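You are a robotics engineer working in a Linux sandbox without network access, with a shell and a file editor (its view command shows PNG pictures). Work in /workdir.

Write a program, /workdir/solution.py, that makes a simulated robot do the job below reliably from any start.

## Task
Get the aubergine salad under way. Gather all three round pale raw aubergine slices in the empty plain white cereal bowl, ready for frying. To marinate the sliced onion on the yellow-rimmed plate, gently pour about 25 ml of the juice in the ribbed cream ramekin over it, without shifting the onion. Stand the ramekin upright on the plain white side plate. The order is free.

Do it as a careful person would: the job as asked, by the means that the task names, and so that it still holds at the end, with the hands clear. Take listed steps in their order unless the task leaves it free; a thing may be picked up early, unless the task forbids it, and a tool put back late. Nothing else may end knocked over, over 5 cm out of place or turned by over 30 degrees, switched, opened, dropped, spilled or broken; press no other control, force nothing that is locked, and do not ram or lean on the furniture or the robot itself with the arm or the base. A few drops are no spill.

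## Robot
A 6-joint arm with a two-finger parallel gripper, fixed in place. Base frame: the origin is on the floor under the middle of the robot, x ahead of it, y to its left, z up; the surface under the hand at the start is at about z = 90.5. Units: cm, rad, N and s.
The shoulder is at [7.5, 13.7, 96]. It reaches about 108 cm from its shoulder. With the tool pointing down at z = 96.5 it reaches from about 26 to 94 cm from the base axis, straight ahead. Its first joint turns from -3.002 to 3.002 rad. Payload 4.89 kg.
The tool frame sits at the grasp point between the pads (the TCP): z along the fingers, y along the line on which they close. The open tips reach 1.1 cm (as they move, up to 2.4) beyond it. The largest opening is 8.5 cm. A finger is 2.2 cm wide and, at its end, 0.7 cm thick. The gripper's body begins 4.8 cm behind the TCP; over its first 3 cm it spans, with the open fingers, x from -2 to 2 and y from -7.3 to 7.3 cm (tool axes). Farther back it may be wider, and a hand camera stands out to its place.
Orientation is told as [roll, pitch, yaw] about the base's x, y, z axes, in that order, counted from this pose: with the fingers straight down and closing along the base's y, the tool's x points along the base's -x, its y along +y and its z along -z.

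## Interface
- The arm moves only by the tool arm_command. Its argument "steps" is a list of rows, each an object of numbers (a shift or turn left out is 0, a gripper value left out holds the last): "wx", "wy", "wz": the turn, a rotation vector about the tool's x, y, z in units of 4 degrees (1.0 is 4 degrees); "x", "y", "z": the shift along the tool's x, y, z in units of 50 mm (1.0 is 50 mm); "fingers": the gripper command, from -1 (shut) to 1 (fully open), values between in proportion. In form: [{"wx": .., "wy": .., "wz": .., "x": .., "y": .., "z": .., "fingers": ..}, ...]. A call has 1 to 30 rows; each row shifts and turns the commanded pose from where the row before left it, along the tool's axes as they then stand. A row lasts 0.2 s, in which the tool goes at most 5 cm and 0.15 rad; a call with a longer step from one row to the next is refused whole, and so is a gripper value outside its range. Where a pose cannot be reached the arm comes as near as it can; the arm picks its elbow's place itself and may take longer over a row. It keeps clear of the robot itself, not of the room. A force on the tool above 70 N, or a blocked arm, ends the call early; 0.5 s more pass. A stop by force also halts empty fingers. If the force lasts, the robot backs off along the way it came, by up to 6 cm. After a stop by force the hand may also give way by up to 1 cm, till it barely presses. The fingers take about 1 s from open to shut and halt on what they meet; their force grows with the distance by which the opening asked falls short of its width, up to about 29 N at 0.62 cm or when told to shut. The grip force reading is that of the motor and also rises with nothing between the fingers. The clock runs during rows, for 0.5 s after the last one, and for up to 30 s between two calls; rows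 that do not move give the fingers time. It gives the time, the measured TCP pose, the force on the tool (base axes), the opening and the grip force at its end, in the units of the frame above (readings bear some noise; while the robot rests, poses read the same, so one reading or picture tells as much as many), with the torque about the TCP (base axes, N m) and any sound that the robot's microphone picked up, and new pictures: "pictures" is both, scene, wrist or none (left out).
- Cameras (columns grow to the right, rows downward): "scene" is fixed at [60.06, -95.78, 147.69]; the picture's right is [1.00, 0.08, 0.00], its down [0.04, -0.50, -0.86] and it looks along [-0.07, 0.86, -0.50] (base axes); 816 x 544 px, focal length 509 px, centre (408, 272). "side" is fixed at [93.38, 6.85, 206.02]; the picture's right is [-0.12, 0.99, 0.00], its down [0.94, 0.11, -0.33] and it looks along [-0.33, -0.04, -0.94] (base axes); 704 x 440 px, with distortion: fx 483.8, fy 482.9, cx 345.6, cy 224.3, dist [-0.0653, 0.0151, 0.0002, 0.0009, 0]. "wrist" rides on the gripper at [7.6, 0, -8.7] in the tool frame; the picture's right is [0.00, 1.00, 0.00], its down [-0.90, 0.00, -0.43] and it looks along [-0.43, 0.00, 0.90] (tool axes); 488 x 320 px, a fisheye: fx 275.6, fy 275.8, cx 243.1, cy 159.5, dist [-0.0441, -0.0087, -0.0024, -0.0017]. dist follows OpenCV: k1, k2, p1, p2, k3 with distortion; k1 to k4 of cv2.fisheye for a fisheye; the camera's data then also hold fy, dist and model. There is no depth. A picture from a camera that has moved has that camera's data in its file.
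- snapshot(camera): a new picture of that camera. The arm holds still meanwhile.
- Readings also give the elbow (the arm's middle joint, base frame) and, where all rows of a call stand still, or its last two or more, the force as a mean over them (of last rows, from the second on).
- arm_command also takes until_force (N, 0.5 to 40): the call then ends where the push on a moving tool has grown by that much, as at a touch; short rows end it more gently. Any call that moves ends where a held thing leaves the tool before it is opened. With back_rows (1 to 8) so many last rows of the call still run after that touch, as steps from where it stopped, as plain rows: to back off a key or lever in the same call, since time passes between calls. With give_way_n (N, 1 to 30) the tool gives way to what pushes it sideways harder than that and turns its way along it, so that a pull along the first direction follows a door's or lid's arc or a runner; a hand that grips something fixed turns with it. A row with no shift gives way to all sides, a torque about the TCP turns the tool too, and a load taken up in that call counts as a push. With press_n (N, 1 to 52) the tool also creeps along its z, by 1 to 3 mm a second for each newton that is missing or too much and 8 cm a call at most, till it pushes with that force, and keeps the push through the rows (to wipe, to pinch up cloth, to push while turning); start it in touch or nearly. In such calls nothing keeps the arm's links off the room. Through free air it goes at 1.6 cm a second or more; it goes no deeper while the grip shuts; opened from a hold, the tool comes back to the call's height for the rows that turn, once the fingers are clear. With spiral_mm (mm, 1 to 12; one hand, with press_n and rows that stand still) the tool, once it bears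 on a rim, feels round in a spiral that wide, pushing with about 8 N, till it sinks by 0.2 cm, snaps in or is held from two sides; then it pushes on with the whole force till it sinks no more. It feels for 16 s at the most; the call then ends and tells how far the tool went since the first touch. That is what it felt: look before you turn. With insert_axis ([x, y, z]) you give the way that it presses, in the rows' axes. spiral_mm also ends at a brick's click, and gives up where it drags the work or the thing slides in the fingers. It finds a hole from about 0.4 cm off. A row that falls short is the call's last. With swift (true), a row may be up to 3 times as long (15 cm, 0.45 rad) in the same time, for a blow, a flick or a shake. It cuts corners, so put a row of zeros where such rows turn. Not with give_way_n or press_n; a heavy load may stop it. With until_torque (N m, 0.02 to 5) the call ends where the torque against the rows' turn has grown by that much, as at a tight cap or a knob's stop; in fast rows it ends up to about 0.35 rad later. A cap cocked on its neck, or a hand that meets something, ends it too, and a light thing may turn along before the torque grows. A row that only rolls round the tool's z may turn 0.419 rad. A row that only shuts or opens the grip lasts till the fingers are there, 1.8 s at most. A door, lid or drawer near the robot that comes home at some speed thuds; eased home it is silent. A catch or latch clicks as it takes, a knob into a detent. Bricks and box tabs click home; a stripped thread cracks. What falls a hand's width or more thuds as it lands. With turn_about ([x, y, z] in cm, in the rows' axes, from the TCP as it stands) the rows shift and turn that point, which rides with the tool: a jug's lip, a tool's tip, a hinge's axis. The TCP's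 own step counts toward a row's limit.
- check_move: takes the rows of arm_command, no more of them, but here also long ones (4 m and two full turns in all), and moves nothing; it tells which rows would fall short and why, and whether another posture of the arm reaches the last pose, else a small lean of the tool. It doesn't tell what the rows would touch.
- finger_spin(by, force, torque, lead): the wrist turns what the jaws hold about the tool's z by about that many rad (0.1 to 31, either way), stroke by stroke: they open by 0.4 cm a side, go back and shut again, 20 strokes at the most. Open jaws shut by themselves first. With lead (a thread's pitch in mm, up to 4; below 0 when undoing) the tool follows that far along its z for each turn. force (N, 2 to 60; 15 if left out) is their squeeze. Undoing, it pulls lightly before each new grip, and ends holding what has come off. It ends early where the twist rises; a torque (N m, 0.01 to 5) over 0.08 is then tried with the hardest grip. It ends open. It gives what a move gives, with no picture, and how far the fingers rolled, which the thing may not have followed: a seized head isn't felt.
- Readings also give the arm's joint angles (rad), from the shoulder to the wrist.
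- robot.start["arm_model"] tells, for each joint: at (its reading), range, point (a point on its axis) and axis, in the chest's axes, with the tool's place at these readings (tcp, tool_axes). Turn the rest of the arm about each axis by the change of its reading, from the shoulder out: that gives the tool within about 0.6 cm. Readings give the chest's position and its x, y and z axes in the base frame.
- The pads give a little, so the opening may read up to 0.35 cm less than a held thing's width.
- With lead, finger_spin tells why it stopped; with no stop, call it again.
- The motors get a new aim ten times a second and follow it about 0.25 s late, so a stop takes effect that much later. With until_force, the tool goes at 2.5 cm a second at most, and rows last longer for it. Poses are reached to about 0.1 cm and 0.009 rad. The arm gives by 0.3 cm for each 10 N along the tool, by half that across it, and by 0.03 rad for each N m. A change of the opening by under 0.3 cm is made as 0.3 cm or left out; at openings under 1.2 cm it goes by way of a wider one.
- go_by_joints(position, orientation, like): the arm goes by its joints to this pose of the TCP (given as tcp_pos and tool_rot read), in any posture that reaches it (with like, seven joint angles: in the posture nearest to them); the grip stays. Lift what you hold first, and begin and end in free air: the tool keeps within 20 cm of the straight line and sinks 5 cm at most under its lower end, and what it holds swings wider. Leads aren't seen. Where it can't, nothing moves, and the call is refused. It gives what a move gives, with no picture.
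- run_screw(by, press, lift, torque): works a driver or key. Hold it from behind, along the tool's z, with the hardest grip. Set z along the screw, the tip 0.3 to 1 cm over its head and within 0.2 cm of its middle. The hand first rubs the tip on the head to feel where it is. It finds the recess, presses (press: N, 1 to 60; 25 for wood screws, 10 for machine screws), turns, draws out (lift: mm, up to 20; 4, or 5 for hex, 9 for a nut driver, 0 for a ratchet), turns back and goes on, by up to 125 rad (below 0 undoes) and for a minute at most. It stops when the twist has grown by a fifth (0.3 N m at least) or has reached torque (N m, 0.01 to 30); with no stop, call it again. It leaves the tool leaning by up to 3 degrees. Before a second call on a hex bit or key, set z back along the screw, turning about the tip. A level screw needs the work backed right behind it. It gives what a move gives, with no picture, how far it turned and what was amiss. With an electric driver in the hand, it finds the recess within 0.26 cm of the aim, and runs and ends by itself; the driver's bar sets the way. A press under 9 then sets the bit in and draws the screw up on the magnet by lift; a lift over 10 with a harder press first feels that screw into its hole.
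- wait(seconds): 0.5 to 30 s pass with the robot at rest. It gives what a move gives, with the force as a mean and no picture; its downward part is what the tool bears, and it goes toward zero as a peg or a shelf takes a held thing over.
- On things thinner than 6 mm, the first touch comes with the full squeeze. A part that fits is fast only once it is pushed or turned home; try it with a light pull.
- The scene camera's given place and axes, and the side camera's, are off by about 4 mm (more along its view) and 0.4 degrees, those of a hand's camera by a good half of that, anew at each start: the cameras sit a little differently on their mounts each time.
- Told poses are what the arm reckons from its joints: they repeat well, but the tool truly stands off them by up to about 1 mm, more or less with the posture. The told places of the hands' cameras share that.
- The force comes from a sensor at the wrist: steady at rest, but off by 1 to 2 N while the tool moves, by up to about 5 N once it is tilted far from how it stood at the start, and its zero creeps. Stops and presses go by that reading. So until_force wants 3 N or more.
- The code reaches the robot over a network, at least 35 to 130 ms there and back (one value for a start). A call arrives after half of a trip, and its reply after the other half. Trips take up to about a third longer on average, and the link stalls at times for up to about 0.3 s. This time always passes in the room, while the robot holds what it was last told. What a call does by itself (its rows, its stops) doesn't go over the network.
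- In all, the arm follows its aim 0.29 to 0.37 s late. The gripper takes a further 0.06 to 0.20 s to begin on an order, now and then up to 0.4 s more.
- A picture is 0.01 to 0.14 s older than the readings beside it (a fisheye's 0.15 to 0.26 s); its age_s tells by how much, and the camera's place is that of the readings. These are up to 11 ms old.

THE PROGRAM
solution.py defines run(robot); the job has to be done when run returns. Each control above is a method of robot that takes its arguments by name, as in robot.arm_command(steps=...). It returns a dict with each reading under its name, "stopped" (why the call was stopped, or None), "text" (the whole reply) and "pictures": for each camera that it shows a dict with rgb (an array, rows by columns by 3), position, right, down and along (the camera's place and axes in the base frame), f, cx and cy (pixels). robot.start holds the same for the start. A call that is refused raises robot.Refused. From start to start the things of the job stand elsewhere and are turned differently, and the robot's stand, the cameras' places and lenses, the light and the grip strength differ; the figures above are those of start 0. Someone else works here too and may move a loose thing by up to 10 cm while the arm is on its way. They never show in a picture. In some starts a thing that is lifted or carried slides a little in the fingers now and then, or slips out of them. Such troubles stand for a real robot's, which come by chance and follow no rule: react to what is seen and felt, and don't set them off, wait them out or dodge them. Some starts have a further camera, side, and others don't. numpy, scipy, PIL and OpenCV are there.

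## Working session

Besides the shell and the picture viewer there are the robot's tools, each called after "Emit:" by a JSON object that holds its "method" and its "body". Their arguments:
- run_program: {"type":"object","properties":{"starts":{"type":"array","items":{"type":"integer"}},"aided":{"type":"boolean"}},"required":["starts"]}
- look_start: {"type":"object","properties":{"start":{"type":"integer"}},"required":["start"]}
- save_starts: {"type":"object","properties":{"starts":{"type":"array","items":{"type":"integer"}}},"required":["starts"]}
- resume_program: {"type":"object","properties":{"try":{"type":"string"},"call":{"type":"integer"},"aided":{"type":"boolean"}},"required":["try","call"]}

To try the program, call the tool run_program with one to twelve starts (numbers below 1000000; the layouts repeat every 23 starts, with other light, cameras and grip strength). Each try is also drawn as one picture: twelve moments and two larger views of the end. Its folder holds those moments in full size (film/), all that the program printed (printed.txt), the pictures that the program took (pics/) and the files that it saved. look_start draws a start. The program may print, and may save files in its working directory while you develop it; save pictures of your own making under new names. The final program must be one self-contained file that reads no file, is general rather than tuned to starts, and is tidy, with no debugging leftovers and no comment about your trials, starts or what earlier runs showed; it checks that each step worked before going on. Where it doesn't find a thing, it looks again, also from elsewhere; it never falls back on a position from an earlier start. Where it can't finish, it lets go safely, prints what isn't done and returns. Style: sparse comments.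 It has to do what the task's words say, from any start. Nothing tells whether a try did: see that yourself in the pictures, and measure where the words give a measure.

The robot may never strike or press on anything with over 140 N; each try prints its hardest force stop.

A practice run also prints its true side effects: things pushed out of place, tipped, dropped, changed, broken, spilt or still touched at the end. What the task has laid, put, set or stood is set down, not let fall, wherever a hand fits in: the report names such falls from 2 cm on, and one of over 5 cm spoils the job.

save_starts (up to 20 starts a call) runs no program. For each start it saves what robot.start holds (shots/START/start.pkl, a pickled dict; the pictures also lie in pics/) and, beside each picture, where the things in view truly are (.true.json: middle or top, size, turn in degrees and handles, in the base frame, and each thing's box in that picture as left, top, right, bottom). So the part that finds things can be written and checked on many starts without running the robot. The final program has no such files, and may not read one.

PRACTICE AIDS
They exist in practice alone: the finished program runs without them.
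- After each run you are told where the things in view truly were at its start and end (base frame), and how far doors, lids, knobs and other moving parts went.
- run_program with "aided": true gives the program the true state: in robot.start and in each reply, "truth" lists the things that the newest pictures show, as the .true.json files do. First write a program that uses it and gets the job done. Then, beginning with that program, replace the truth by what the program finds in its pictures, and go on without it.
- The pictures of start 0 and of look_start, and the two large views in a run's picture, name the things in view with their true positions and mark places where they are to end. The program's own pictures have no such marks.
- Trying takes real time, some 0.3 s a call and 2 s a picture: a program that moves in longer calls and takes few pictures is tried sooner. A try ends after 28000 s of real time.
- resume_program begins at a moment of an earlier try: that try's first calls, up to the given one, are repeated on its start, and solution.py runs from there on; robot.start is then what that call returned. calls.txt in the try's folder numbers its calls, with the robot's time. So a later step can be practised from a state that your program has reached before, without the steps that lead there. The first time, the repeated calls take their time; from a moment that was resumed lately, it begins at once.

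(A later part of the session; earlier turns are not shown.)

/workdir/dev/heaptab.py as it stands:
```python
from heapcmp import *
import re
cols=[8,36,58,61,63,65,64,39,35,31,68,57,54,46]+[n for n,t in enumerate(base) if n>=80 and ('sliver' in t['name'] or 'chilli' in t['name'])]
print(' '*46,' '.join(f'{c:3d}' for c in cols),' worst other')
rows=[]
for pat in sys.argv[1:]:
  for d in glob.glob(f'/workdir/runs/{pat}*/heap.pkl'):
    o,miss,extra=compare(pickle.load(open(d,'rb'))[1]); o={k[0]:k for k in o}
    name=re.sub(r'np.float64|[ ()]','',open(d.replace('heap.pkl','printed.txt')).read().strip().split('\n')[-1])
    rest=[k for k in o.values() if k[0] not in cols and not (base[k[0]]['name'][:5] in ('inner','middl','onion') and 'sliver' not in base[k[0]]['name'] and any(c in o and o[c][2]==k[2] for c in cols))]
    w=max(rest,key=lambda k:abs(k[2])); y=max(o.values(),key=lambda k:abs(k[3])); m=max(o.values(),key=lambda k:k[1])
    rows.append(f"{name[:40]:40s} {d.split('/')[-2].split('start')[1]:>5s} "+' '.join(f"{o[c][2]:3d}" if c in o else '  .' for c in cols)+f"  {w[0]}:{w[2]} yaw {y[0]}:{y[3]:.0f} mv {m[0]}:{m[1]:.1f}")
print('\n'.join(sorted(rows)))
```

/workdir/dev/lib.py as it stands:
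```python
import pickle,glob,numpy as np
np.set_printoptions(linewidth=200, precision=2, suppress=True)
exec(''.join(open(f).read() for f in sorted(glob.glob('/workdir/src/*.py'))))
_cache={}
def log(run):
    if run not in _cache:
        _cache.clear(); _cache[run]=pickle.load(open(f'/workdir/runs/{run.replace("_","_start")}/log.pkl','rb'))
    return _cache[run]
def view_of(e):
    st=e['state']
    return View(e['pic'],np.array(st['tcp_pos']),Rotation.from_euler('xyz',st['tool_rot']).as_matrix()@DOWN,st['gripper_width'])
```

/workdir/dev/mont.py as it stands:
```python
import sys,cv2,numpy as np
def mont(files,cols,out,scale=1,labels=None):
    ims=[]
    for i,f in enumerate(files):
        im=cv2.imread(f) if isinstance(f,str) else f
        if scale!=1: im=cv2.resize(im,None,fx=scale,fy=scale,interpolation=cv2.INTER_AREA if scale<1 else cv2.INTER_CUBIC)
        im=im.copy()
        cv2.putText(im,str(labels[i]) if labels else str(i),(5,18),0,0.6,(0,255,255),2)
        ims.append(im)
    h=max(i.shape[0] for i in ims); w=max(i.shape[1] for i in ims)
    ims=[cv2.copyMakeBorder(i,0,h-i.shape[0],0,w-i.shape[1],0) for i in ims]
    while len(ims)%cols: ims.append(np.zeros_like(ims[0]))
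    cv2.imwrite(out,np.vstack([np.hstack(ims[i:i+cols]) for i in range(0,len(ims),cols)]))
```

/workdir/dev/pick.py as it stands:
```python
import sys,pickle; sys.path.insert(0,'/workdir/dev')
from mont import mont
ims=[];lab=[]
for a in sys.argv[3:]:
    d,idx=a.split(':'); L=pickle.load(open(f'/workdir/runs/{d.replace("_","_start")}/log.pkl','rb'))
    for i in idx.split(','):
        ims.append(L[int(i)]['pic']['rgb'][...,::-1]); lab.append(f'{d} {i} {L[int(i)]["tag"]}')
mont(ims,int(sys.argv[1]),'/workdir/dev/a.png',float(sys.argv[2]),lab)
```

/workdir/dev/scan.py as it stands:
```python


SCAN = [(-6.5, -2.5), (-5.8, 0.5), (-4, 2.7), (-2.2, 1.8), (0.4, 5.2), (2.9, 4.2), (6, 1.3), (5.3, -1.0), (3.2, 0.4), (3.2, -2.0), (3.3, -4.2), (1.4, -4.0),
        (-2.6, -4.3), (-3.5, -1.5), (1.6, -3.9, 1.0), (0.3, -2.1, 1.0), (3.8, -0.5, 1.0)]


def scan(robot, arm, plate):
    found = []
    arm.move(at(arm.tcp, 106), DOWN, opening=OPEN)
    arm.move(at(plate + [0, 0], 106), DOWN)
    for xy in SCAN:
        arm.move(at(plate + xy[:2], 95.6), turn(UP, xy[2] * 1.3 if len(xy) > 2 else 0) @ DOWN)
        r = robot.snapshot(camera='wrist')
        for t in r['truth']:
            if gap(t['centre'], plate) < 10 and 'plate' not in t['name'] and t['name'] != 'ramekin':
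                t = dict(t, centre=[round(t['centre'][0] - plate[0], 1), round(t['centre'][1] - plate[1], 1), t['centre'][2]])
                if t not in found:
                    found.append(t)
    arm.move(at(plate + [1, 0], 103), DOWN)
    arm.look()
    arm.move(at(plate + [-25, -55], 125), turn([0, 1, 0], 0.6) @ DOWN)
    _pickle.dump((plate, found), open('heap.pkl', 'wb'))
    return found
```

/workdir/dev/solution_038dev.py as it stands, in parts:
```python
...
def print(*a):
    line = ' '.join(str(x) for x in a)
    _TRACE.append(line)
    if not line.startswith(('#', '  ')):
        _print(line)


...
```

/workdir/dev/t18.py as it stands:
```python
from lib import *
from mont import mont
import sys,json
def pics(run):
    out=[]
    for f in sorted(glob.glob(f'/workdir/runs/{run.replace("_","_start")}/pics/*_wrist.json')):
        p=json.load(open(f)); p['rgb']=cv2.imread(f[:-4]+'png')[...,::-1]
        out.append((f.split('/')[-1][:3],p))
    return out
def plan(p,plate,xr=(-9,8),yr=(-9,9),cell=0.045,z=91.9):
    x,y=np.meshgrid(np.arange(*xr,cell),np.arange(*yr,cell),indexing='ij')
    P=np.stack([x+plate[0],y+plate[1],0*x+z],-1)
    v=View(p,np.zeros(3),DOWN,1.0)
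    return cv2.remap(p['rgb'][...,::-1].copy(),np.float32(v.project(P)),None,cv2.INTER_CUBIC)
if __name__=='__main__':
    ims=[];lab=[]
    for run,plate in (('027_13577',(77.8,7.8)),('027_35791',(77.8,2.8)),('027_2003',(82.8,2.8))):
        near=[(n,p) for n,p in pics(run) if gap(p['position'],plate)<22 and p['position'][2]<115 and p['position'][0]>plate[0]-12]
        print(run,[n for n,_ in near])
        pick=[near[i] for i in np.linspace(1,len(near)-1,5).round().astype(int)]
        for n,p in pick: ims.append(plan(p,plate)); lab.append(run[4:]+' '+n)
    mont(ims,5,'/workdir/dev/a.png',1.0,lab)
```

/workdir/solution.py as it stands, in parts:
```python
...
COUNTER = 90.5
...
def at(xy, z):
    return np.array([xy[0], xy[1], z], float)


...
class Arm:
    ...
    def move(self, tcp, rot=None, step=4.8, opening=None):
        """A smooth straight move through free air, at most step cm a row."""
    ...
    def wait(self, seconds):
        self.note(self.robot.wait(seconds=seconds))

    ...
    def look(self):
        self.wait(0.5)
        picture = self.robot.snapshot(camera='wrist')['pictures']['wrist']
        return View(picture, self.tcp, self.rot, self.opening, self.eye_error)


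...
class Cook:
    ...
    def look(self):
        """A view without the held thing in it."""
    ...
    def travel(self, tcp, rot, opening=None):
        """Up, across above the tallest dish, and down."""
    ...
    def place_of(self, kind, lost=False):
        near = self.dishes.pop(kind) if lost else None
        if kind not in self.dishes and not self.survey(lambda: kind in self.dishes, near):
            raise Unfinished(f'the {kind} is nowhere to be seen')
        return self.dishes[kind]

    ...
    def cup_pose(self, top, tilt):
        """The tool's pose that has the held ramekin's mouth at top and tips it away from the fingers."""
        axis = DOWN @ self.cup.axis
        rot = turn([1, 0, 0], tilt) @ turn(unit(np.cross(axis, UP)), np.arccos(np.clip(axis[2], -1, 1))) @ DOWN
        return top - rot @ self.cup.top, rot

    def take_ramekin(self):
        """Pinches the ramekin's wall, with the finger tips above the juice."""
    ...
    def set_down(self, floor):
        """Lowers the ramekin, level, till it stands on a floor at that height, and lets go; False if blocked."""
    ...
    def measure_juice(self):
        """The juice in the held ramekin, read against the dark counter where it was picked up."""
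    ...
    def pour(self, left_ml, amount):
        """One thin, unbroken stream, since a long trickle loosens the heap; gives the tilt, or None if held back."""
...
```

Emit:
{"method": "resume_program", "body": {"try": "039_start3101", "call": 162, "aided": true}}

```text
start 3101: the program crashed; ended at 299 s after 43 calls; force stops 0; side effects: onion sliver tipped; onion sliver tipped; onion heart tipped; onion layer tipped; onion layer tipped; onion layer tipped; picture: runs/040_start3101/film.png
truly, at the start (base frame, cm): raw aubergine slice middle [59.8, 11.9, 90.8], turned 7.0 degrees; cereal bowl middle [53.2, 42.7, 93.9], turned 79.0 degrees; raw aubergine slice middle [62.2, 22.1, 90.8], turned -174.0 degrees; raw aubergine slice middle [38.9, 40.8, 90.8], turned 0.0 degrees; ramekin middle [45.2, 11.5, 92.8], turned 90.0 degrees; yellow-rimmed plate middle [77.8, 7.8, 91.8], turned -90.0 degrees; side plate middle [49.6, -26.6, 91.5], turned 104.0 degrees; green chilli slice middle [70.8, 5.3, 91.7], turned -109.0 degrees; onion heart middle [72.2, 5.1, 92.0], turned -48.0 degrees; inner onion layer middle [72.5, 5.1, 92.0], turned -48.0 degrees; middle onion layer middle [72.7, 5.1, 91.9], turned -48.0 degrees; outer onion layer middle [73.0, 5.2, 91.9], turned -48.0 degrees; outer onion layer middle [73.6, 2.9, 91.5], turned 126.0 degrees; outer onion layer middle [73.1, 8.9, 92.0], turned 100.0 degrees
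truly, at the end (base frame, cm): raw aubergine slice middle [53.3, 42.6, 92.7], turned 5.0 degrees; cereal bowl middle [53.2, 42.7, 93.9], turned 79.0 degrees; raw aubergine slice middle [53.3, 42.6, 92.1], turned -177.0 degrees; raw aubergine slice middle [53.2, 42.6, 91.6], turned -2.0 degrees; ramekin middle [49.6, -26.5, 93.4], turned 88.0 degrees; yellow-rimmed plate middle [77.8, 7.8, 91.8], turned -90.0 degrees; side plate middle [49.6, -26.6, 91.5], turned 104.0 degrees; tongs middle [78.6, -27.6, 92.0], turned -2.0 degrees; teaspoon middle [75.0, -21.5, 91.2], turned 3.0 degrees
truly, parts that move: top drawer slides from 0 (shut) to 475 (open) mm: 0 at the start, 0 to 0 on the way, 0 at the end
Traceback (most recent call last):
  File "solution.py", line 1083, in run
    _run(_Spy(robot))
    ~~~~^^^^^^^^^^^^^
  File "solution.py", line 1117, in _run
    scan(robot, arm, plate)
    ~~~~^^^^^^^^^^^^^^^^^^^
  File "solution.py", line 1107, in scan
    arm.move(at(plate + [-25, -55], 125), turn([0, 1, 0], 0.6) @ DOWN)
    ~~~~~~~~^^^^^^^^^^^^^^^^^^^^^^^^^^^^^^^^^^^^^^^^^^^^^^^^^^^^^^^^^^
  File "solution.py", line 501, in move
    raise Unfinished(stopped or f'{np.round(tcp)} is out of reach')
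<run_path>.Unfinished: [ 53. -47. 125.] is out of reach
```

Emit:
{"method": "resume_program", "body": {"try": "039_start69707", "call": 163, "aided": true}}

```text
start 69707: the program crashed; ended at 313 s after 43 calls; force stops 0; side effects: onion sliver tipped; picture: runs/041_start69707/film.png
truly, at the start (base frame, cm): raw aubergine slice middle [70.8, 27.3, 90.8], turned -83.0 degrees; cereal bowl middle [62.4, 53.5, 93.9], turned -65.0 degrees; raw aubergine slice middle [49.6, 11.1, 90.8], turned 18.0 degrees; raw aubergine slice middle [52.8, -1.5, 90.8], turned 112.0 degrees; ramekin middle [68.5, 9.0, 92.8], turned -129.0 degrees; yellow-rimmed plate middle [87.8, 2.8, 91.8], turned -90.0 degrees; side plate middle [58.8, -38.8, 91.5], turned 154.0 degrees
truly, at the end (base frame, cm): raw aubergine slice middle [62.2, 53.2, 91.6], turned -85.0 degrees; cereal bowl middle [62.4, 53.5, 93.9], turned -65.0 degrees; raw aubergine slice middle [62.7, 53.3, 92.1], turned 15.0 degrees; raw aubergine slice middle [62.3, 53.2, 92.7], turned 110.0 degrees; ramekin middle [58.9, -38.7, 93.4], turned -128.0 degrees; yellow-rimmed plate middle [87.8, 2.8, 91.8], turned -90.0 degrees; side plate middle [58.8, -38.8, 91.5], turned 154.0 degrees; teaspoon middle [85.0, -26.5, 91.2], turned 3.0 degrees; tongs middle [88.6, -32.6, 92.0], turned -2.0 degrees; serving spoon middle [88.0, -21.0, 91.6], turned 0.0 degrees; outer onion layer middle [83.6, -2.1, 91.5], turned 126.0 degrees; onion heart middle [89.2, -2.5, 92.7], turned -59.0 degrees; inner onion layer middle [89.3, -2.7, 92.5], turned -59.0 degrees; onion heart middle [82.2, 0.1, 92.0], turned -48.0 degrees; inner onion layer middle [85.6, -1.4, 92.0], turned 43.0 degrees; middle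 onion layer middle [89.3, -2.8, 92.3], turned -59.0 degrees
truly, parts that move: top drawer slides from 0 (shut) to 475 (open) mm: 0 at the start, 0 to 0 on the way, 0 at the end; second drawer slides from 0 (shut) to 475 (open) mm: 0 at the start, 0 to 0 on the way, 0 at the end
Traceback (most recent call last):
  File "solution.py", line 1083, in run
    _run(_Spy(robot))
    ~~~~^^^^^^^^^^^^^
  File "solution.py", line 1117, in _run
    scan(robot, arm, plate)
    ~~~~^^^^^^^^^^^^^^^^^^^
  File "solution.py", line 1107, in scan
    arm.move(at(plate + [-25, -55], 125), turn([0, 1, 0], 0.6) @ DOWN)
    ~~~~~~~~^^^^^^^^^^^^^^^^^^^^^^^^^^^^^^^^^^^^^^^^^^^^^^^^^^^^^^^^^^
  File "solution.py", line 501, in move
    raise Unfinished(stopped or f'{np.round(tcp)} is out of reach')
<run_path>.Unfinished: [ 63. -52. 125.] is out of reach
```

```bash
cd /workdir/dev; cat > mkheap2.py <<'E'
import pickle,sys,glob,numpy as np
for d in sorted(glob.glob(f'/workdir/runs/{sys.argv[1]}_*/')):
    L=pickle.load(open(d+'log.pkl','rb'))
    plate=None
    for e in L:
        for t in e['truth'] or []:
            if t['name']=='yellow-rimmed plate': plate=np.array(t['centre'][:2])
    found=[]
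    for e in L[-18:-1]:
        for t in e['truth']:
            if np.hypot(*(np.array(t['centre'][:2])-plate))<10 and 'plate' not in t['name'] and t['name']!='ramekin':
                t=dict(t,centre=[round(t['centre'][0]-plate[0],1),round(t['centre'][1]-plate[1],1),t['centre'][2]])
                if t not in found: found.append(t)
    pickle.dump((plate,found),open(d+'heap.pkl','wb'))
    print(d,len(found))
E
python3 mkheap2.py 040; python3 mkheap2.py 041; python3 heapcmp.py 040 041 | cut -c1-400; python3 heapcmp.py | cut -c1-150; python3 pick.py 2 1.6 040_3101:18 041_69707:18
```

```text
/workdir/runs/040_start3101/ 88
/workdir/runs/041_start69707/ 86
040_start3101 <run_path>.Unfinished: [ 53. -47. 125.] is out of reach
   8 red onion pi[-3.5, 2.7, 92.1] s[3.2, 2.3, 0.6] y-123.0 t40 moved 0.5 dt -15 dy -2
   15 outer onion [-1.4, 1.5, 92.1] s[3.0, 1.6, 0.4] y163.0 t7 moved 0.2 dt 11 dy -4
   16 outer onion [-1.0, -0.4, 92.8] s[4.4, 2.4, 0.4] y-64.0 t6 moved 2.0 dt 7 dy -16
   17 outer onion [-2.4, -3.5, 92.1] s[4.5, 2.4, 0.4] y41.0 t4 moved 4.1 dt 4 dy 128
   19 outer onion [-3.0, -1.5, 91.9] s[3.2, 1.8, 0.5] y-160.0 t30 moved 0.7 dt -20 dy -32
   31 outer onion [0.4, -4.6, 91.9] s[4.1, 2.2, 0.5] y-99.0 t28 moved 0.6 dt 150 dy 32
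   36 outer onion [2.7, 0.5, 92.8] s[2.0, 1.3, 0.4] y96.0 t14 moved 1.5 dt 9 dy 46
   39 green chilli[0.3, -2.1, 91.9] s[1.5, 0.9, 0.4] y-149.0 t48 moved 0.6 dt 49 dy -119
   58 outer onion [4.0, 0.7, 92.2] s[3.1, 1.8, 0.4] y-6.0 t14 moved 0.4 dt 12 dy 15
   63 onion sliver[5.3, -1.3, 91.7] s[2.9, 0.6, 0.3] y100.0 t44 moved 0.4 dt -40 dy -6
   64 green chilli[3.7, -1.5, 91.7] s[1.4, 0.7, 0.4] y-76.0 t7 moved 0.2 dt 20 dy 2
   65 onion sliver[3.5, -3.6, 91.6] s[3.1, 0.9, 0.3] y-135.0 t30 moved 0.1 dt -13 dy -2
   68 outer onion [2.5, -3.0, 91.7] s[3.2, 1.6, 0.4] y-72.0 t3 moved 0.4 dt 9 dy 24
   88 outer onion [-5.8, -1.1, 91.5] s[3.8, 1.9, 0.4] y-35.0 t12 moved 0.8 dt -3 dy -49
   91 onion sliver[-5.8, 0.2, 91.7] s[2.9, 0.7, 0.3] y69.0 t28 moved 0.7 dt 23 dy -39
   95 green chilli[2.7, -1.6, 91.8] s[1.3, 0.8, 0.4] y-70.0 t42 moved 0.2 dt -41 dy -6
   96 onion sliver[3.0, -1.5, 91.8] s[3.8, 1.6, 0.4] y8.0 t31 moved 0.8 dt 59 dy -18
   102 onion sliver[-1.2, -3.3, 91.7] s[2.7, 0.7, 0.4] y-31.0 t1 moved 4.1 dt 102 dy 18
   unseen ['outer onion [-2.6, 4.1, 92.2] s[4.1, 2.1, 0.4] y-47.0 t18', 'outer onion [-1.9, 5.6, 91.5] s[3.8, 2.3, 0.4] y95.0 t9', 'outer onion [-4.2, -4.9, 91.5] s[3.8, 1.4, 0.4] y126.0 t9', 'outer onion [0.5, 2.1, 92.7] s[4.6, 2.2, 0.4] y19.0 t7', 'outer onion [6.9, -2.5, 91.8] s[3.8, 1.8, 0.3] y-134.0 t21', 'green chilli[-7.0, -2.4, 91.7] s[1.5, 0.8, 0.4] y-109.0 t25', 'outer onion [-4.8, -2.6,
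   extra ['onion sliver[-0.8, 2.8, 92.0] s[2.9, 0.7, 0.4] y108.0 t17', 'onion sliver[-2.8, -3.4, 91.3] s[3.2, 0.8, 0.4] y47.0 t179', 'outer onion [-4.1, -6.3, 92.1] s[3.6, 1.9, 0.4] y172.0 t24', 'outer onion [0.3, -0.4, 91.6] s[3.0, 1.7, 0.5] y-151.0 t90']
041_start69707 <run_path>.Unfinished: [ 63. -52. 125.] is out of reach
   17 outer onion [-2.4, -3.5, 92.1] s[4.5, 2.4, 0.4] y41.0 t4 moved 0.1 dt 12 dy 2
   31 outer onion [0.4, -4.6, 91.9] s[4.1, 2.2, 0.5] y-99.0 t28 moved 1.7 dt 63 dy 40
   36 outer onion [2.7, 0.5, 92.8] s[2.0, 1.3, 0.4] y96.0 t14 moved 1.1 dt 9 dy 5
   58 outer onion [4.0, 0.7, 92.2] s[3.1, 1.8, 0.4] y-6.0 t14 moved 2.6 dt 14 dy -140
   65 onion sliver[3.5, -3.6, 91.6] s[3.1, 0.9, 0.3] y-135.0 t30 moved 0.6 dt 58 dy -19
   72 outer onion [3.8, -2.4, 91.3] s[3.2, 1.9, 0.3] y140.0 t1 moved 2.9 dt 25 dy -141
   95 green chilli[2.7, -1.6, 91.8] s[1.3, 0.8, 0.4] y-70.0 t42 moved 0.1 dt -33 dy -4
   unseen ['outer onion [-1.9, 5.6, 91.5] s[3.8, 2.3, 0.4] y95.0 t9', 'green chilli[1.6, -3.9, 91.3] s[1.4, 0.8, 0.4] y-97.0 t0', 'outer onion [2.1, 5.6, 91.4] s[3.4, 1.6, 0.3] y-20.0 t7', 'outer onion [6.9, -2.5, 91.8] s[3.8, 1.8, 0.3] y-134.0 t21', 'outer onion [-1.5, -0.9, 91.8] s[3.4, 2.0, 0.4] y112.0 t25', 'onion sliver[-1.2, -3.3, 91.7] s[2.7, 0.7, 0.4] y-31.0 t1']
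   extra ['outer onion [-0.8, -5.1, 91.4] s[3.6, 1.9, 0.4] y59.0 t5']
0 outer onion [-2.6, 4.1, 92.2] s[4.1, 2.1, 0.4] y-47.0 t18 [91.2, 93.1]
4 outer onion [-1.9, 5.6, 91.5] s[3.8, 2.3, 0.4] y95.0 t9 [91.0, 92.0]
8 red onion pi[-3.5, 2.7, 92.1] s[3.2, 2.3, 0.6] y-123.0 t40 [90.8, 93.5]
15 outer onion [-1.4, 1.5, 92.1] s[3.0, 1.6, 0.4] y163.0 t7 [91.8, 92.5]
16 outer onion [-1.0, -0.4, 92.8] s[4.4, 2.4, 0.4] y-64.0 t6 [92.4, 93.3]
17 outer onion [-2.4, -3.5, 92.1] s[4.5, 2.4, 0.4] y41.0 t4 [91.8, 92.5]
19 outer onion [-3.0, -1.5, 91.9] s[3.2, 1.8, 0.5] y-160.0 t30 [90.7, 93.0]
28 outer onion [-4.2, -4.9, 91.5] s[3.8, 1.4, 0.4] y126.0 t9 [91.1, 91.9]
31 outer onion [0.4, -4.6, 91.9] s[4.1, 2.2, 0.5] y-99.0 t28 [90.8, 93.0]
35 green chilli[1.6, -3.9, 91.3] s[1.4, 0.8, 0.4] y-97.0 t0 [91.1, 91.5]
36 outer onion [2.7, 0.5, 92.8] s[2.0, 1.3, 0.4] y96.0 t14 [92.3, 93.3]
39 green chilli[0.3, -2.1, 91.9] s[1.5, 0.9, 0.4] y-149.0 t48 [91.3, 92.5]
42 outer onion [0.5, 2.1, 92.7] s[4.6, 2.2, 0.4] y19.0 t7 [92.2, 93.2]
46 onion sliver[1.1, 4.6, 92.1] s[2.7, 0.8, 0.3] y-40.0 t18 [91.5, 92.6]
47 outer onion [0.5, 4.5, 91.7] s[3.8, 2.4, 0.4] y10.0 t18 [91.0, 92.4]
48 green chilli[1.0, 4.0, 91.9] s[1.6, 1.0, 0.4] y-62.0 t18 [91.5, 92.4]
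50 green chilli[-0.2, 6.5, 91.5] s[1.7, 0.9, 0.4] y-103.0 t13 [91.1, 91.8]
51 outer onion [2.1, 5.6, 91.4] s[3.4, 1.6, 0.3] y-20.0 t7 [91.1, 91.6]
54 onion sliver[2.7, 4.8, 91.6] s[2.1, 0.5, 0.4] y-53.0 t79 [91.1, 92.1]
56 red onion pi[3.4, 3.0, 91.4] s[3.1, 2.2, 0.6] y-121.0 t3 [91.0, 91.8]
57 onion sliver[6.0, 2.2, 91.5] s[2.9, 0.6, 0.3] y-1.0 t14 [91.0, 91.9]
58 outer onion [4.0, 0.7, 92.2] s[3.1, 1.8, 0.4] y-6.0 t14 [91.6, 92.9]
61 onion sliver[5.5, 0.0, 92.2] s[3.1, 0.5, 0.3] y-10.0 t14 [91.7, 92.7]
63 onion sliver[5.3, -1.3, 91.7] s[2.9, 0.6, 0.3] y100.0 t44 [90.9, 92.4]
64 green chilli[3.7, -1.5, 91.7] s[1.4, 0.7, 0.4] y-76.0 t7 [91.4, 92.0]
65 onion sliver[3.5, -3.6, 91.6] s[3.1, 0.9, 0.3] y-135.0 t30 [90.9, 92.3]
66 outer onion [6.9, -2.5, 91.8] s[3.8, 1.8, 0.3] y-134.0 t21 [91.1, 92.6]
68 outer onion [2.5, -3.0, 91.7] s[3.2, 1.6, 0.4] y-72.0 t3 [91.4, 92.0]
72 outer onion [3.8, -2.4, 91.3] s[3.2, 1.9, 0.3] y140.0 t1 [91.1, 91.5]
76 outer onion [6.3, 1.0, 91.6] s[3.9, 2.3, 0.3] y-41.0 t11 [91.1, 92.1]
82 green chilli[-7.0, -2.4, 91.7] s[1.5, 0.8, 0.4] y-109.0 t25 [91.3, 92.2]
86 outer onion [-4.8, -2.6, 91.9] s[3.8, 2.0, 0.4] y-48.0 t12 [91.3, 92.4]
88 outer onion [-5.8, -1.1, 91.5] s[3.8, 1.9, 0.4] y-35.0 t12 [91.0, 92.1]
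89 outer onion [-4.7, 1.1, 92.0] s[3.3, 1.6, 0.4] y100.0 t7 [91.6, 92.4]
91 onion sliver[-5.8, 0.2, 91.7] s[2.9, 0.7, 0.3] y69.0 t28 [91.1, 92.4]
95 green chilli[2.7, -1.6, 91.8] s[1.3, 0.8, 0.4] y-70.0 t42 [91.2, 92.4]
96 onion sliver[3.0, -1.5, 91.8] s[3.8, 1.6, 0.4] y8.0 t31 [90.8, 92.8]
101 outer onion [-1.5, -0.9, 91.8] s[3.4, 2.0, 0.4] y112.0 t25 [91.1, 92.6]
102 onion sliver[-1.2, -3.3, 91.7] s[2.7, 0.7, 0.4] y-31.0 t1 [91.5, 92.0]
```

View /workdir/dev/a.png

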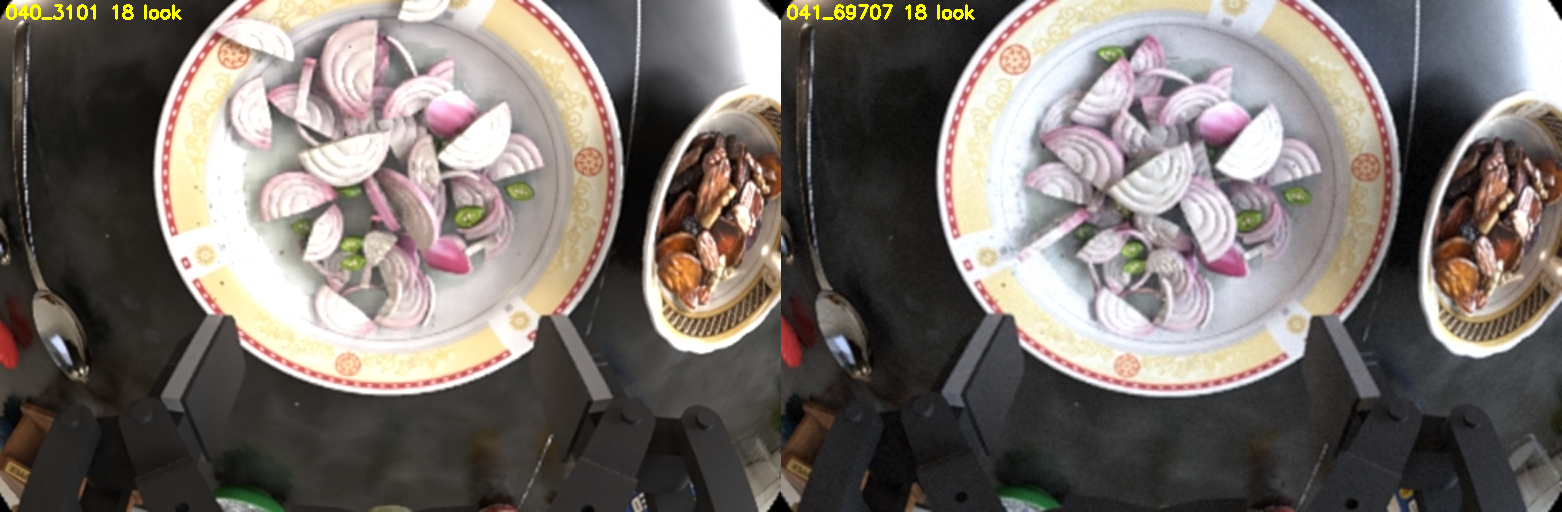

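```bash
cd /workdir/dev; python3 - <<'E'
import pickle,glob,numpy as np
for d in sorted(glob.glob('/workdir/runs/03[015]_*/log.pkl')):
    L=pickle.load(open(d,'rb'))
    out=[]
    for e in L:
        if 'pour>' in e['who'] and e['truth']:
            r=[t for t in e['truth'] if t['name']=='ramekin']; p=[t for t in e['truth'] if t['name']=='yellow-rimmed plate']
            if r: out.append((r[0]['tilt'],r[0]['centre'][2],r[0]['foot_top_z'][0],np.round(np.subtract(r[0]['centre'][:2],p[0]['centre'][:2]),1).tolist() if p else None))
    print(d.split('/')[-2],out[:3])
E
cd /workdir/runs; for r in 030 031 032 035 036 037 038 039 040 041; do ls -ld --time-style=full-iso ${r}_*/solution.py ${r}_*/film.png | awk '{print substr($7,1,8)}' | sort | sed -n '1p;$p' | tr '\n' ' '; echo $r $(ls -d ${r}_* | wc -l); done; nproc
```

```text
030_start0 []
030_start1 []
030_start10 []
030_start11 []
030_start2 []
030_start3 []
030_start4 []
030_start5 []
030_start6 []
030_start7 []
030_start8 []
030_start9 []
031_start0 []
031_start15 []
031_start2 []
031_start3 []
031_start8 []
031_start9 []
035_start0 [(1, 97.5, 95.1, [0.8, 0.5]), (29, 97.6, 93.4, [0.7, -1.2])]
035_start1 [(2, 96.8, 94.4, [0.7, 0.2]), (28, 97.6, 92.8, [0.6, -1.1])]
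035_start2 [(1, 96.9, 94.5, [0.8, -0.2]), (29, 97.5, 92.8, [0.8, -1.2])]
035_start3 [(2, 96.8, 94.3, [0.4, 0.3]), (28, 97.6, 92.8, [0.9, -1.1])]
035_start4 [(1, 97.4, 95.0, [0.6, 0.1]), (26, 97.5, 92.7, [0.7, -1.1])]
035_start5 [(1, 97.5, 95.2, [0.7, 0.3]), (26, 97.5, 92.8, [0.7, -1.0])]
00:00:00 17:17:56 030 12
00:00:00 17:41:14 031 6
00:00:00 17:46:58 032 12
00:00:00 19:10:32 035 6
00:00:00 19:47:43 036 6
00:00:00 20:30:59 037 4
00:00:00 20:54:59 038 12
00:00:00 21:28:33 039 12
00:00:00 21:50:54 040 1
00:00:00 22:04:34 041 1
2
```

```bash
cd /workdir/dev; cat > t29.py <<'E'
from t18 import *
ims=[];lab=[]
for run,ns in (('039_3101',('156','165','176')),('039_69707',('155','164','174'))):
    D=dict(pics(run))
    for n in ns: ims.append(D[n]['rgb'][...,::-1].copy()); lab.append(run[4:]+' '+n)
mont(ims,3,'/workdir/dev/a.png',1.1,lab)
E
python3 t29.py; ls ../runs/039_start3101/film
```

```text
00_0s.png
01_21s.png
02_39s.png
03_57s.png
04_76s.png
05_94s.png
06_111s.png
07_134s.png
08_160s.png
09_190s.png
10_226s.png
11_259s.png
```

View /workdir/dev/a.png

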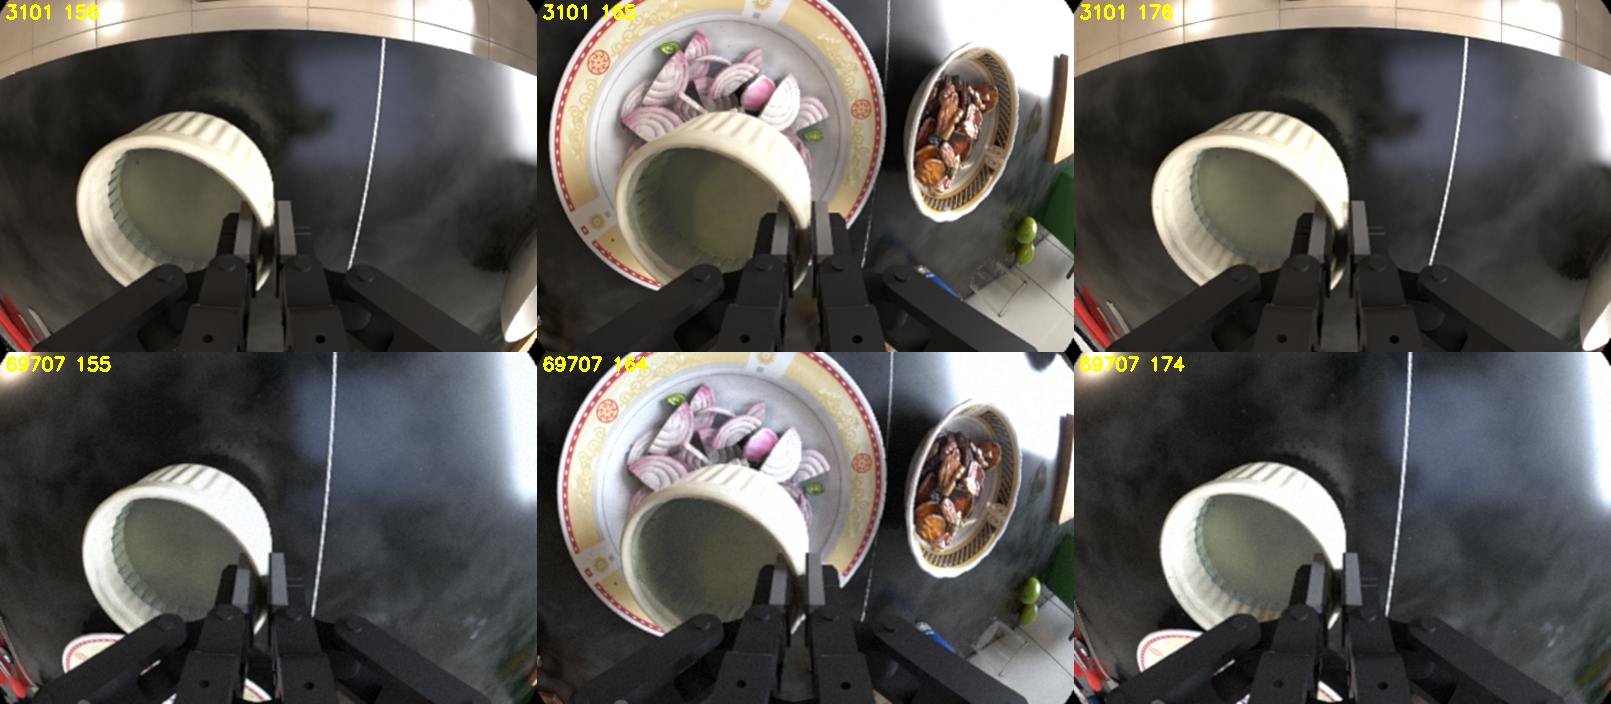

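```bash
cd /workdir; for s in 2003 13577 35791; do cat runs/027_start$s/printed.txt; done; sed -i 's/    arm.move(at(plate + \[-25, -55\], 125), turn(\[0, 1, 0\], 0.6) @ DOWN)/    arm.move(np.array([45., -45, 125]), turn([0, 1, 0], 0.9) @ DOWN)/' dev/scan.py; cat > dev/x15.py <<'E'


def _run(robot):
    cook = Cook(robot)
    arm = cook.arm
    for t in robot.start['truth']:
        kind = {'ramekin': 'ramekin', 'yellow-rimmed plate': 'onion plate', 'cereal bowl': 'bowl', 'side plate': 'side plate'}.get(t['name'])
        if kind:
            cook.dishes[kind] = np.array(t['centre'][:2])
    plate = cook.place_of('onion plate').copy()
    cook.take_ramekin()
    left = cook.measure_juice()
    watch = cook.cup_pose(at(plate + [2.5, -13], 100), 0.0)
    cook.travel(*watch)
    arm.look()
    cook.pour(left, 24.0)
    arm.move(*watch, 2.4)
    arm.look()
    for s in (3, 8, 20):
        arm.wait(s)
        arm.look()
    after = cook.measure_juice()
    cook.set_down(COUNTER)
    scan(robot, arm, plate)
    print('now', round(left), round(left - after, 1))
E
cat src/*.py dev/hook.py dev/scan.py dev/x15.py > solution.py
```

```text
A slice: it does not show in the bowl; looking again.
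A slice was lost over the bowl, and none is left on the counter.
The ramekin slid in the fingers; taking it anew.
2 slices laid in the bowl, 26.0 ml of juice poured.
3 slices laid in the bowl, 26.9 ml of juice poured.
3 slices laid in the bowl, 23.8 ml of juice poured.
```

Emit:
{"method": "run_program", "body": {"starts": [3101,69707,2003,13577,35791,14202], "aided": true}}

```text
start 3101: the program ran to its end; ended at 155 s after 95 calls; force stops 0; side effects: none; picture: runs/042_start3101/film.png
truly, at the start (base frame, cm): raw aubergine slice middle [59.8, 11.9, 90.8], turned 7.0 degrees; cereal bowl middle [53.2, 42.7, 93.9], turned 79.0 degrees; raw aubergine slice middle [62.2, 22.1, 90.8], turned -174.0 degrees; raw aubergine slice middle [38.9, 40.8, 90.8], turned 0.0 degrees; ramekin middle [45.2, 11.5, 92.8], turned 90.0 degrees; yellow-rimmed plate middle [77.8, 7.8, 91.8], turned -90.0 degrees; side plate middle [49.6, -26.6, 91.5], turned 104.0 degrees; green chilli slice middle [70.8, 5.3, 91.7], turned -109.0 degrees; onion heart middle [72.2, 5.1, 92.0], turned -48.0 degrees; inner onion layer middle [72.5, 5.1, 92.0], turned -48.0 degrees; middle onion layer middle [72.7, 5.1, 91.9], turned -48.0 degrees; outer onion layer middle [73.0, 5.2, 91.9], turned -48.0 degrees; outer onion layer middle [73.6, 2.9, 91.5], turned 126.0 degrees; outer onion layer middle [73.1, 8.9, 92.0], turned 100.0 degrees
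truly, at the end (base frame, cm): raw aubergine slice middle [59.8, 11.9, 90.8], turned 7.0 degrees; cereal bowl middle [53.2, 42.7, 93.9], turned 79.0 degrees; raw aubergine slice middle [62.2, 22.1, 90.8], turned -174.0 degrees; raw aubergine slice middle [38.9, 40.8, 90.8], turned 0.0 degrees; ramekin middle [45.2, 11.5, 92.8], turned 89.0 degrees; yellow-rimmed plate middle [77.8, 7.8, 91.8], turned -90.0 degrees; side plate middle [49.6, -26.6, 91.5], turned 104.0 degrees
now 74 25.4

start 69707: the program ran to its end; ended at 155 s after 94 calls; force stops 0; side effects: none; picture: runs/042_start69707/film.png
truly, at the start (base frame, cm): raw aubergine slice middle [70.8, 27.3, 90.8], turned -83.0 degrees; cereal bowl middle [62.4, 53.5, 93.9], turned -65.0 degrees; raw aubergine slice middle [49.6, 11.1, 90.8], turned 18.0 degrees; raw aubergine slice middle [52.8, -1.5, 90.8], turned 112.0 degrees; ramekin middle [68.5, 9.0, 92.8], turned -129.0 degrees; yellow-rimmed plate middle [87.8, 2.8, 91.8], turned -90.0 degrees; side plate middle [58.8, -38.8, 91.5], turned 154.0 degrees
truly, at the end (base frame, cm): raw aubergine slice middle [70.8, 27.3, 90.8], turned -83.0 degrees; cereal bowl middle [62.4, 53.5, 93.9], turned -65.0 degrees; raw aubergine slice middle [49.6, 11.1, 90.8], turned 18.0 degrees; raw aubergine slice middle [52.8, -1.5, 90.8], turned 112.0 degrees; ramekin middle [68.5, 9.0, 92.8], turned -129.0 degrees; yellow-rimmed plate middle [87.8, 2.8, 91.8], turned -90.0 degrees; side plate middle [58.8, -38.8, 91.5], turned 154.0 degrees
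now 79 21.2

start 2003: the program ran to its end; ended at 146 s after 94 calls; force stops 0; side effects: none; picture: runs/042_start2003/film.png
truly, at the start (base frame, cm): raw aubergine slice middle [47.7, 7.6, 90.8], turned 119.0 degrees; cereal bowl middle [48.1, 57.0, 93.9], turned 175.0 degrees; raw aubergine slice middle [55.8, 11.5, 90.8], turned -129.0 degrees; raw aubergine slice middle [44.9, 32.0, 90.8], turned -30.0 degrees; ramekin middle [63.3, -6.8, 92.8], turned -105.0 degrees; yellow-rimmed plate middle [82.8, 2.8, 91.8], turned -90.0 degrees; side plate middle [53.8, -28.6, 91.5], turned 113.0 degrees; outer onion layer middle [78.0, 0.2, 91.9], turned -48.0 degrees; outer onion layer middle [78.1, 3.9, 92.0], turned 100.0 degrees; middle onion layer middle [80.4, -1.0, 92.1], turned 41.0 degrees; outer onion layer middle [80.4, -0.7, 92.1], turned 41.0 degrees; inner onion layer middle [81.2, 2.5, 92.8], turned -64.0 degrees; red onion piece middle [79.3, 5.5, 92.1], turned -123.0 degrees; middle onion layer middle [81.5, 2.4, 92.8], turned -64.0 degrees; outer onion layer middle [81.8, 2.4, 92.8], turned -64.0 degrees; middle onion layer middle [80.0, 6.8, 92.1], turned -47.0 degrees
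truly, at the end (base frame, cm): raw aubergine slice middle [47.7, 7.6, 90.8], turned 119.0 degrees; cereal bowl middle [48.1, 57.0, 93.9], turned 175.0 degrees; raw aubergine slice middle [55.8, 11.5, 90.8], turned -129.0 degrees; raw aubergine slice middle [44.9, 32.0, 90.8], turned -30.0 degrees; ramekin middle [63.4, -6.9, 92.8], turned -103.0 degrees; yellow-rimmed plate middle [82.8, 2.8, 91.8], turned -90.0 degrees; side plate middle [53.8, -28.6, 91.5], turned 113.0 degrees
now 71 22.5

start 13577: the program ran to its end; ended at 150 s after 95 calls; force stops 0; side effects: none; picture: runs/042_start13577/film.png
truly, at the start (base frame, cm): raw aubergine slice middle [60.6, 24.3, 90.8], turned -64.0 degrees; cereal bowl middle [58.3, 46.6, 93.9], turned 172.0 degrees; raw aubergine slice middle [45.0, 25.1, 90.8], turned -100.0 degrees; raw aubergine slice middle [48.3, 33.5, 90.8], turned -95.0 degrees; ramekin middle [52.0, 9.2, 92.8], turned -151.0 degrees; yellow-rimmed plate middle [77.8, 7.8, 91.8], turned -90.0 degrees; side plate middle [51.5, -35.3, 91.5], turned 165.0 degrees; onion heart middle [72.2, 5.1, 92.0], turned -48.0 degrees; inner onion layer middle [72.5, 5.1, 92.0], turned -48.0 degrees; middle onion layer middle [72.7, 5.1, 91.9], turned -48.0 degrees; outer onion layer middle [73.0, 5.2, 91.9], turned -48.0 degrees; outer onion layer middle [73.1, 8.9, 92.0], turned 100.0 degrees; outer onion layer middle [73.6, 3.0, 91.5], turned 126.0 degrees; onion heart middle [75.5, 3.4, 92.1], turned 41.0 degrees; inner onion layer middle [75.5, 3.7, 92.1], turned 41.0 degrees; middle onion layer middle [75.4, 4.0, 92.1], turned 41.0 degrees
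truly, at the end (base frame, cm): raw aubergine slice middle [60.6, 24.3, 90.8], turned -64.0 degrees; cereal bowl middle [58.3, 46.6, 93.9], turned 172.0 degrees; raw aubergine slice middle [45.0, 25.1, 90.8], turned -100.0 degrees; raw aubergine slice middle [48.3, 33.5, 90.8], turned -95.0 degrees; ramekin middle [52.1, 9.1, 92.8], turned -154.0 degrees; yellow-rimmed plate middle [77.8, 7.8, 91.8], turned -90.0 degrees; side plate middle [51.5, -35.3, 91.5], turned 165.0 degrees
now 80 25.9

start 35791: the program ran to its end; ended at 154 s after 95 calls; force stops 0; side effects: none; picture: runs/042_start35791/film.png
truly, at the start (base frame, cm): raw aubergine slice middle [39.6, 28.0, 90.8], turned 49.0 degrees; cereal bowl middle [57.9, 41.4, 93.9], turned -72.0 degrees; raw aubergine slice middle [58.1, 4.4, 90.8], turned 160.0 degrees; raw aubergine slice middle [42.8, 16.9, 90.8], turned 163.0 degrees; ramekin middle [45.0, 0.4, 92.8], turned 151.0 degrees; yellow-rimmed plate middle [77.8, 2.8, 91.8], turned -90.0 degrees; side plate middle [49.2, -35.6, 91.5], turned 8.0 degrees
truly, at the end (base frame, cm): raw aubergine slice middle [39.6, 28.0, 90.8], turned 49.0 degrees; cereal bowl middle [57.9, 41.4, 93.9], turned -72.0 degrees; raw aubergine slice middle [58.1, 4.4, 90.8], turned 160.0 degrees; raw aubergine slice middle [42.8, 16.9, 90.8], turned 163.0 degrees; ramekin middle [45.1, 0.4, 92.8], turned 151.0 degrees; yellow-rimmed plate middle [77.8, 2.8, 91.8], turned -90.0 degrees; side plate middle [49.2, -35.6, 91.5], turned 8.0 degrees
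now 81 25.3

start 14202: the program ran to its end; ended at 155 s after 94 calls; force stops 0; side effects: none; picture: runs/042_start14202/film.png
truly, at the start (base frame, cm): raw aubergine slice middle [60.6, 9.7, 90.8], turned -133.0 degrees; cereal bowl middle [56.4, 40.2, 93.9], turned -92.0 degrees; raw aubergine slice middle [61.4, 22.6, 90.8], turned 11.0 degrees; raw aubergine slice middle [46.3, 25.0, 90.8], turned -85.0 degrees; ramekin middle [43.9, 1.3, 92.8], turned 64.0 degrees; yellow-rimmed plate middle [77.8, 2.8, 91.8], turned -90.0 degrees; side plate middle [46.9, -24.2, 91.5], turned 129.0 degrees; fried aubergine slice middle [74.7, 20.5, 93.4], turned -90.0 degrees; fried aubergine slice middle [74.0, 21.6, 92.3], turned -44.0 degrees; fried aubergine slice middle [74.0, 20.3, 92.0], turned -73.0 degrees; fried aubergine strip middle [74.4, 24.8, 93.2], turned -106.0 degrees; fried aubergine slice middle [75.1, 18.9, 92.5], turned -46.0 degrees; fried aubergine slice middle [76.2, 20.5, 93.6], turned 170.0 degrees; outer onion layer middle [73.1, 3.9, 92.0], turned 100.0 degrees; fried aubergine slice middle [75.0, 23.7, 93.0], turned 167.0 degrees; outer onion layer middle [72.9, 5.2, 91.4], turned 145.0 degrees
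truly, at the end (base frame, cm): raw aubergine slice middle [60.6, 9.7, 90.8], turned -133.0 degrees; cereal bowl middle [56.4, 40.2, 93.9], turned -92.0 degrees; raw aubergine slice middle [61.4, 22.6, 90.8], turned 11.0 degrees; raw aubergine slice middle [46.3, 25.0, 90.8], turned -85.0 degrees; ramekin middle [44.0, 1.2, 92.8], turned 77.0 degrees; yellow-rimmed plate middle [77.8, 2.8, 91.8], turned -90.0 degrees; side plate middle [46.9, -24.2, 91.5], turned 129.0 degrees
now 61 22.4
```

```bash
cd /workdir/dev; python3 mkheap2.py 042 >/dev/null; python3 heaptab.py 040 041 042 | cut -c1-200; cat > t30.py <<'E'
import pickle,sys,glob,numpy as np,cv2
from mont import mont
ims=[];lab=[]
for d in sorted(glob.glob(f'/workdir/runs/{sys.argv[1]}_*/'))[:int(sys.argv[2])]:
    L=pickle.load(open(d+'log.pkl','rb'))
    W=[e for e in L if e['who']=='look'][:5]
    A=[cv2.GaussianBlur(e['pic']['rgb'][...,::-1].astype(np.float32),(0,0),0.8)[0:230,220:470] for e in W]
    ims.append(np.uint8(A[1])); lab.append(d.split('start')[1])
    for i in range(4):
        ims.append(np.uint8(np.clip(128+3*(A[i+1]-A[i]),0,255))); lab.append(f"{W[i]['state']['time_s']}-{W[i+1]['state']['time_s']}")
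mont(ims,5,'/workdir/dev/a.png',1.2,lab)
E
python3 t30.py 042 4
```

```text
                                                 8  36  58  61  63  65  64  39  35  31  68  57  54  46  82  91  95  96 102  worst other
<run_path>.Unfinished:[53.-47.125.]isout  3101 -15   9  12   5 -40 -13  20  49   1 150   9   0   1   0   .  23 -41  59 102  24:149 yaw 80:-143 mv 23:4.3
<run_path>.Unfinished:[63.-52.125.]isout 69707  -9   9  14   8   8  58  -2  -6   .  63  -3   0   1  -1   0   0 -33  -6   .  24:62 yaw 72:-141 mv 72:2.9
now6122.4                                14202 -10  -1  -1  -1   3   9  -1   3   .  -3  -1   0   1   0  -1  -7 -21  -3   .  19:-9 yaw 95:-5 mv 36:0.4
now7122.5                                 2003  -9  -1  -1   1   1  10  -1  -2   .   0  -1   0   1   0   0   0  -2  -1   .  19:-6 yaw 19:-2 mv 40:0.2
now7425.4                                 3101  -9  -1  -1   1   1   9  -1  -2   .   0  -1   .   1   0   0   0  -4  -2   .  19:-9 yaw 19:-3 mv 36:0.2
now7921.2                                69707 -17  -2  -2  -2   3   9  -1  -4   .  -1  -1   0   1   0  -1  -6 -20  -3   .  19:-9 yaw 95:-5 mv 36:0.4
now8025.9                                13577  -5  -1  -1   1   1   9  -1  -2   .   1  -1   .   1   0   0  -1  -3  -1   .  19:-7 yaw 19:-3 mv 103:0.2
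now8125.3                                35791 -11  -2  -2  -1   3   8  -1  -4   .   0  -1   0   1  -1  -1  -6  -5  -2   .  19:-9 yaw 19:-4 mv 36:0.4
```

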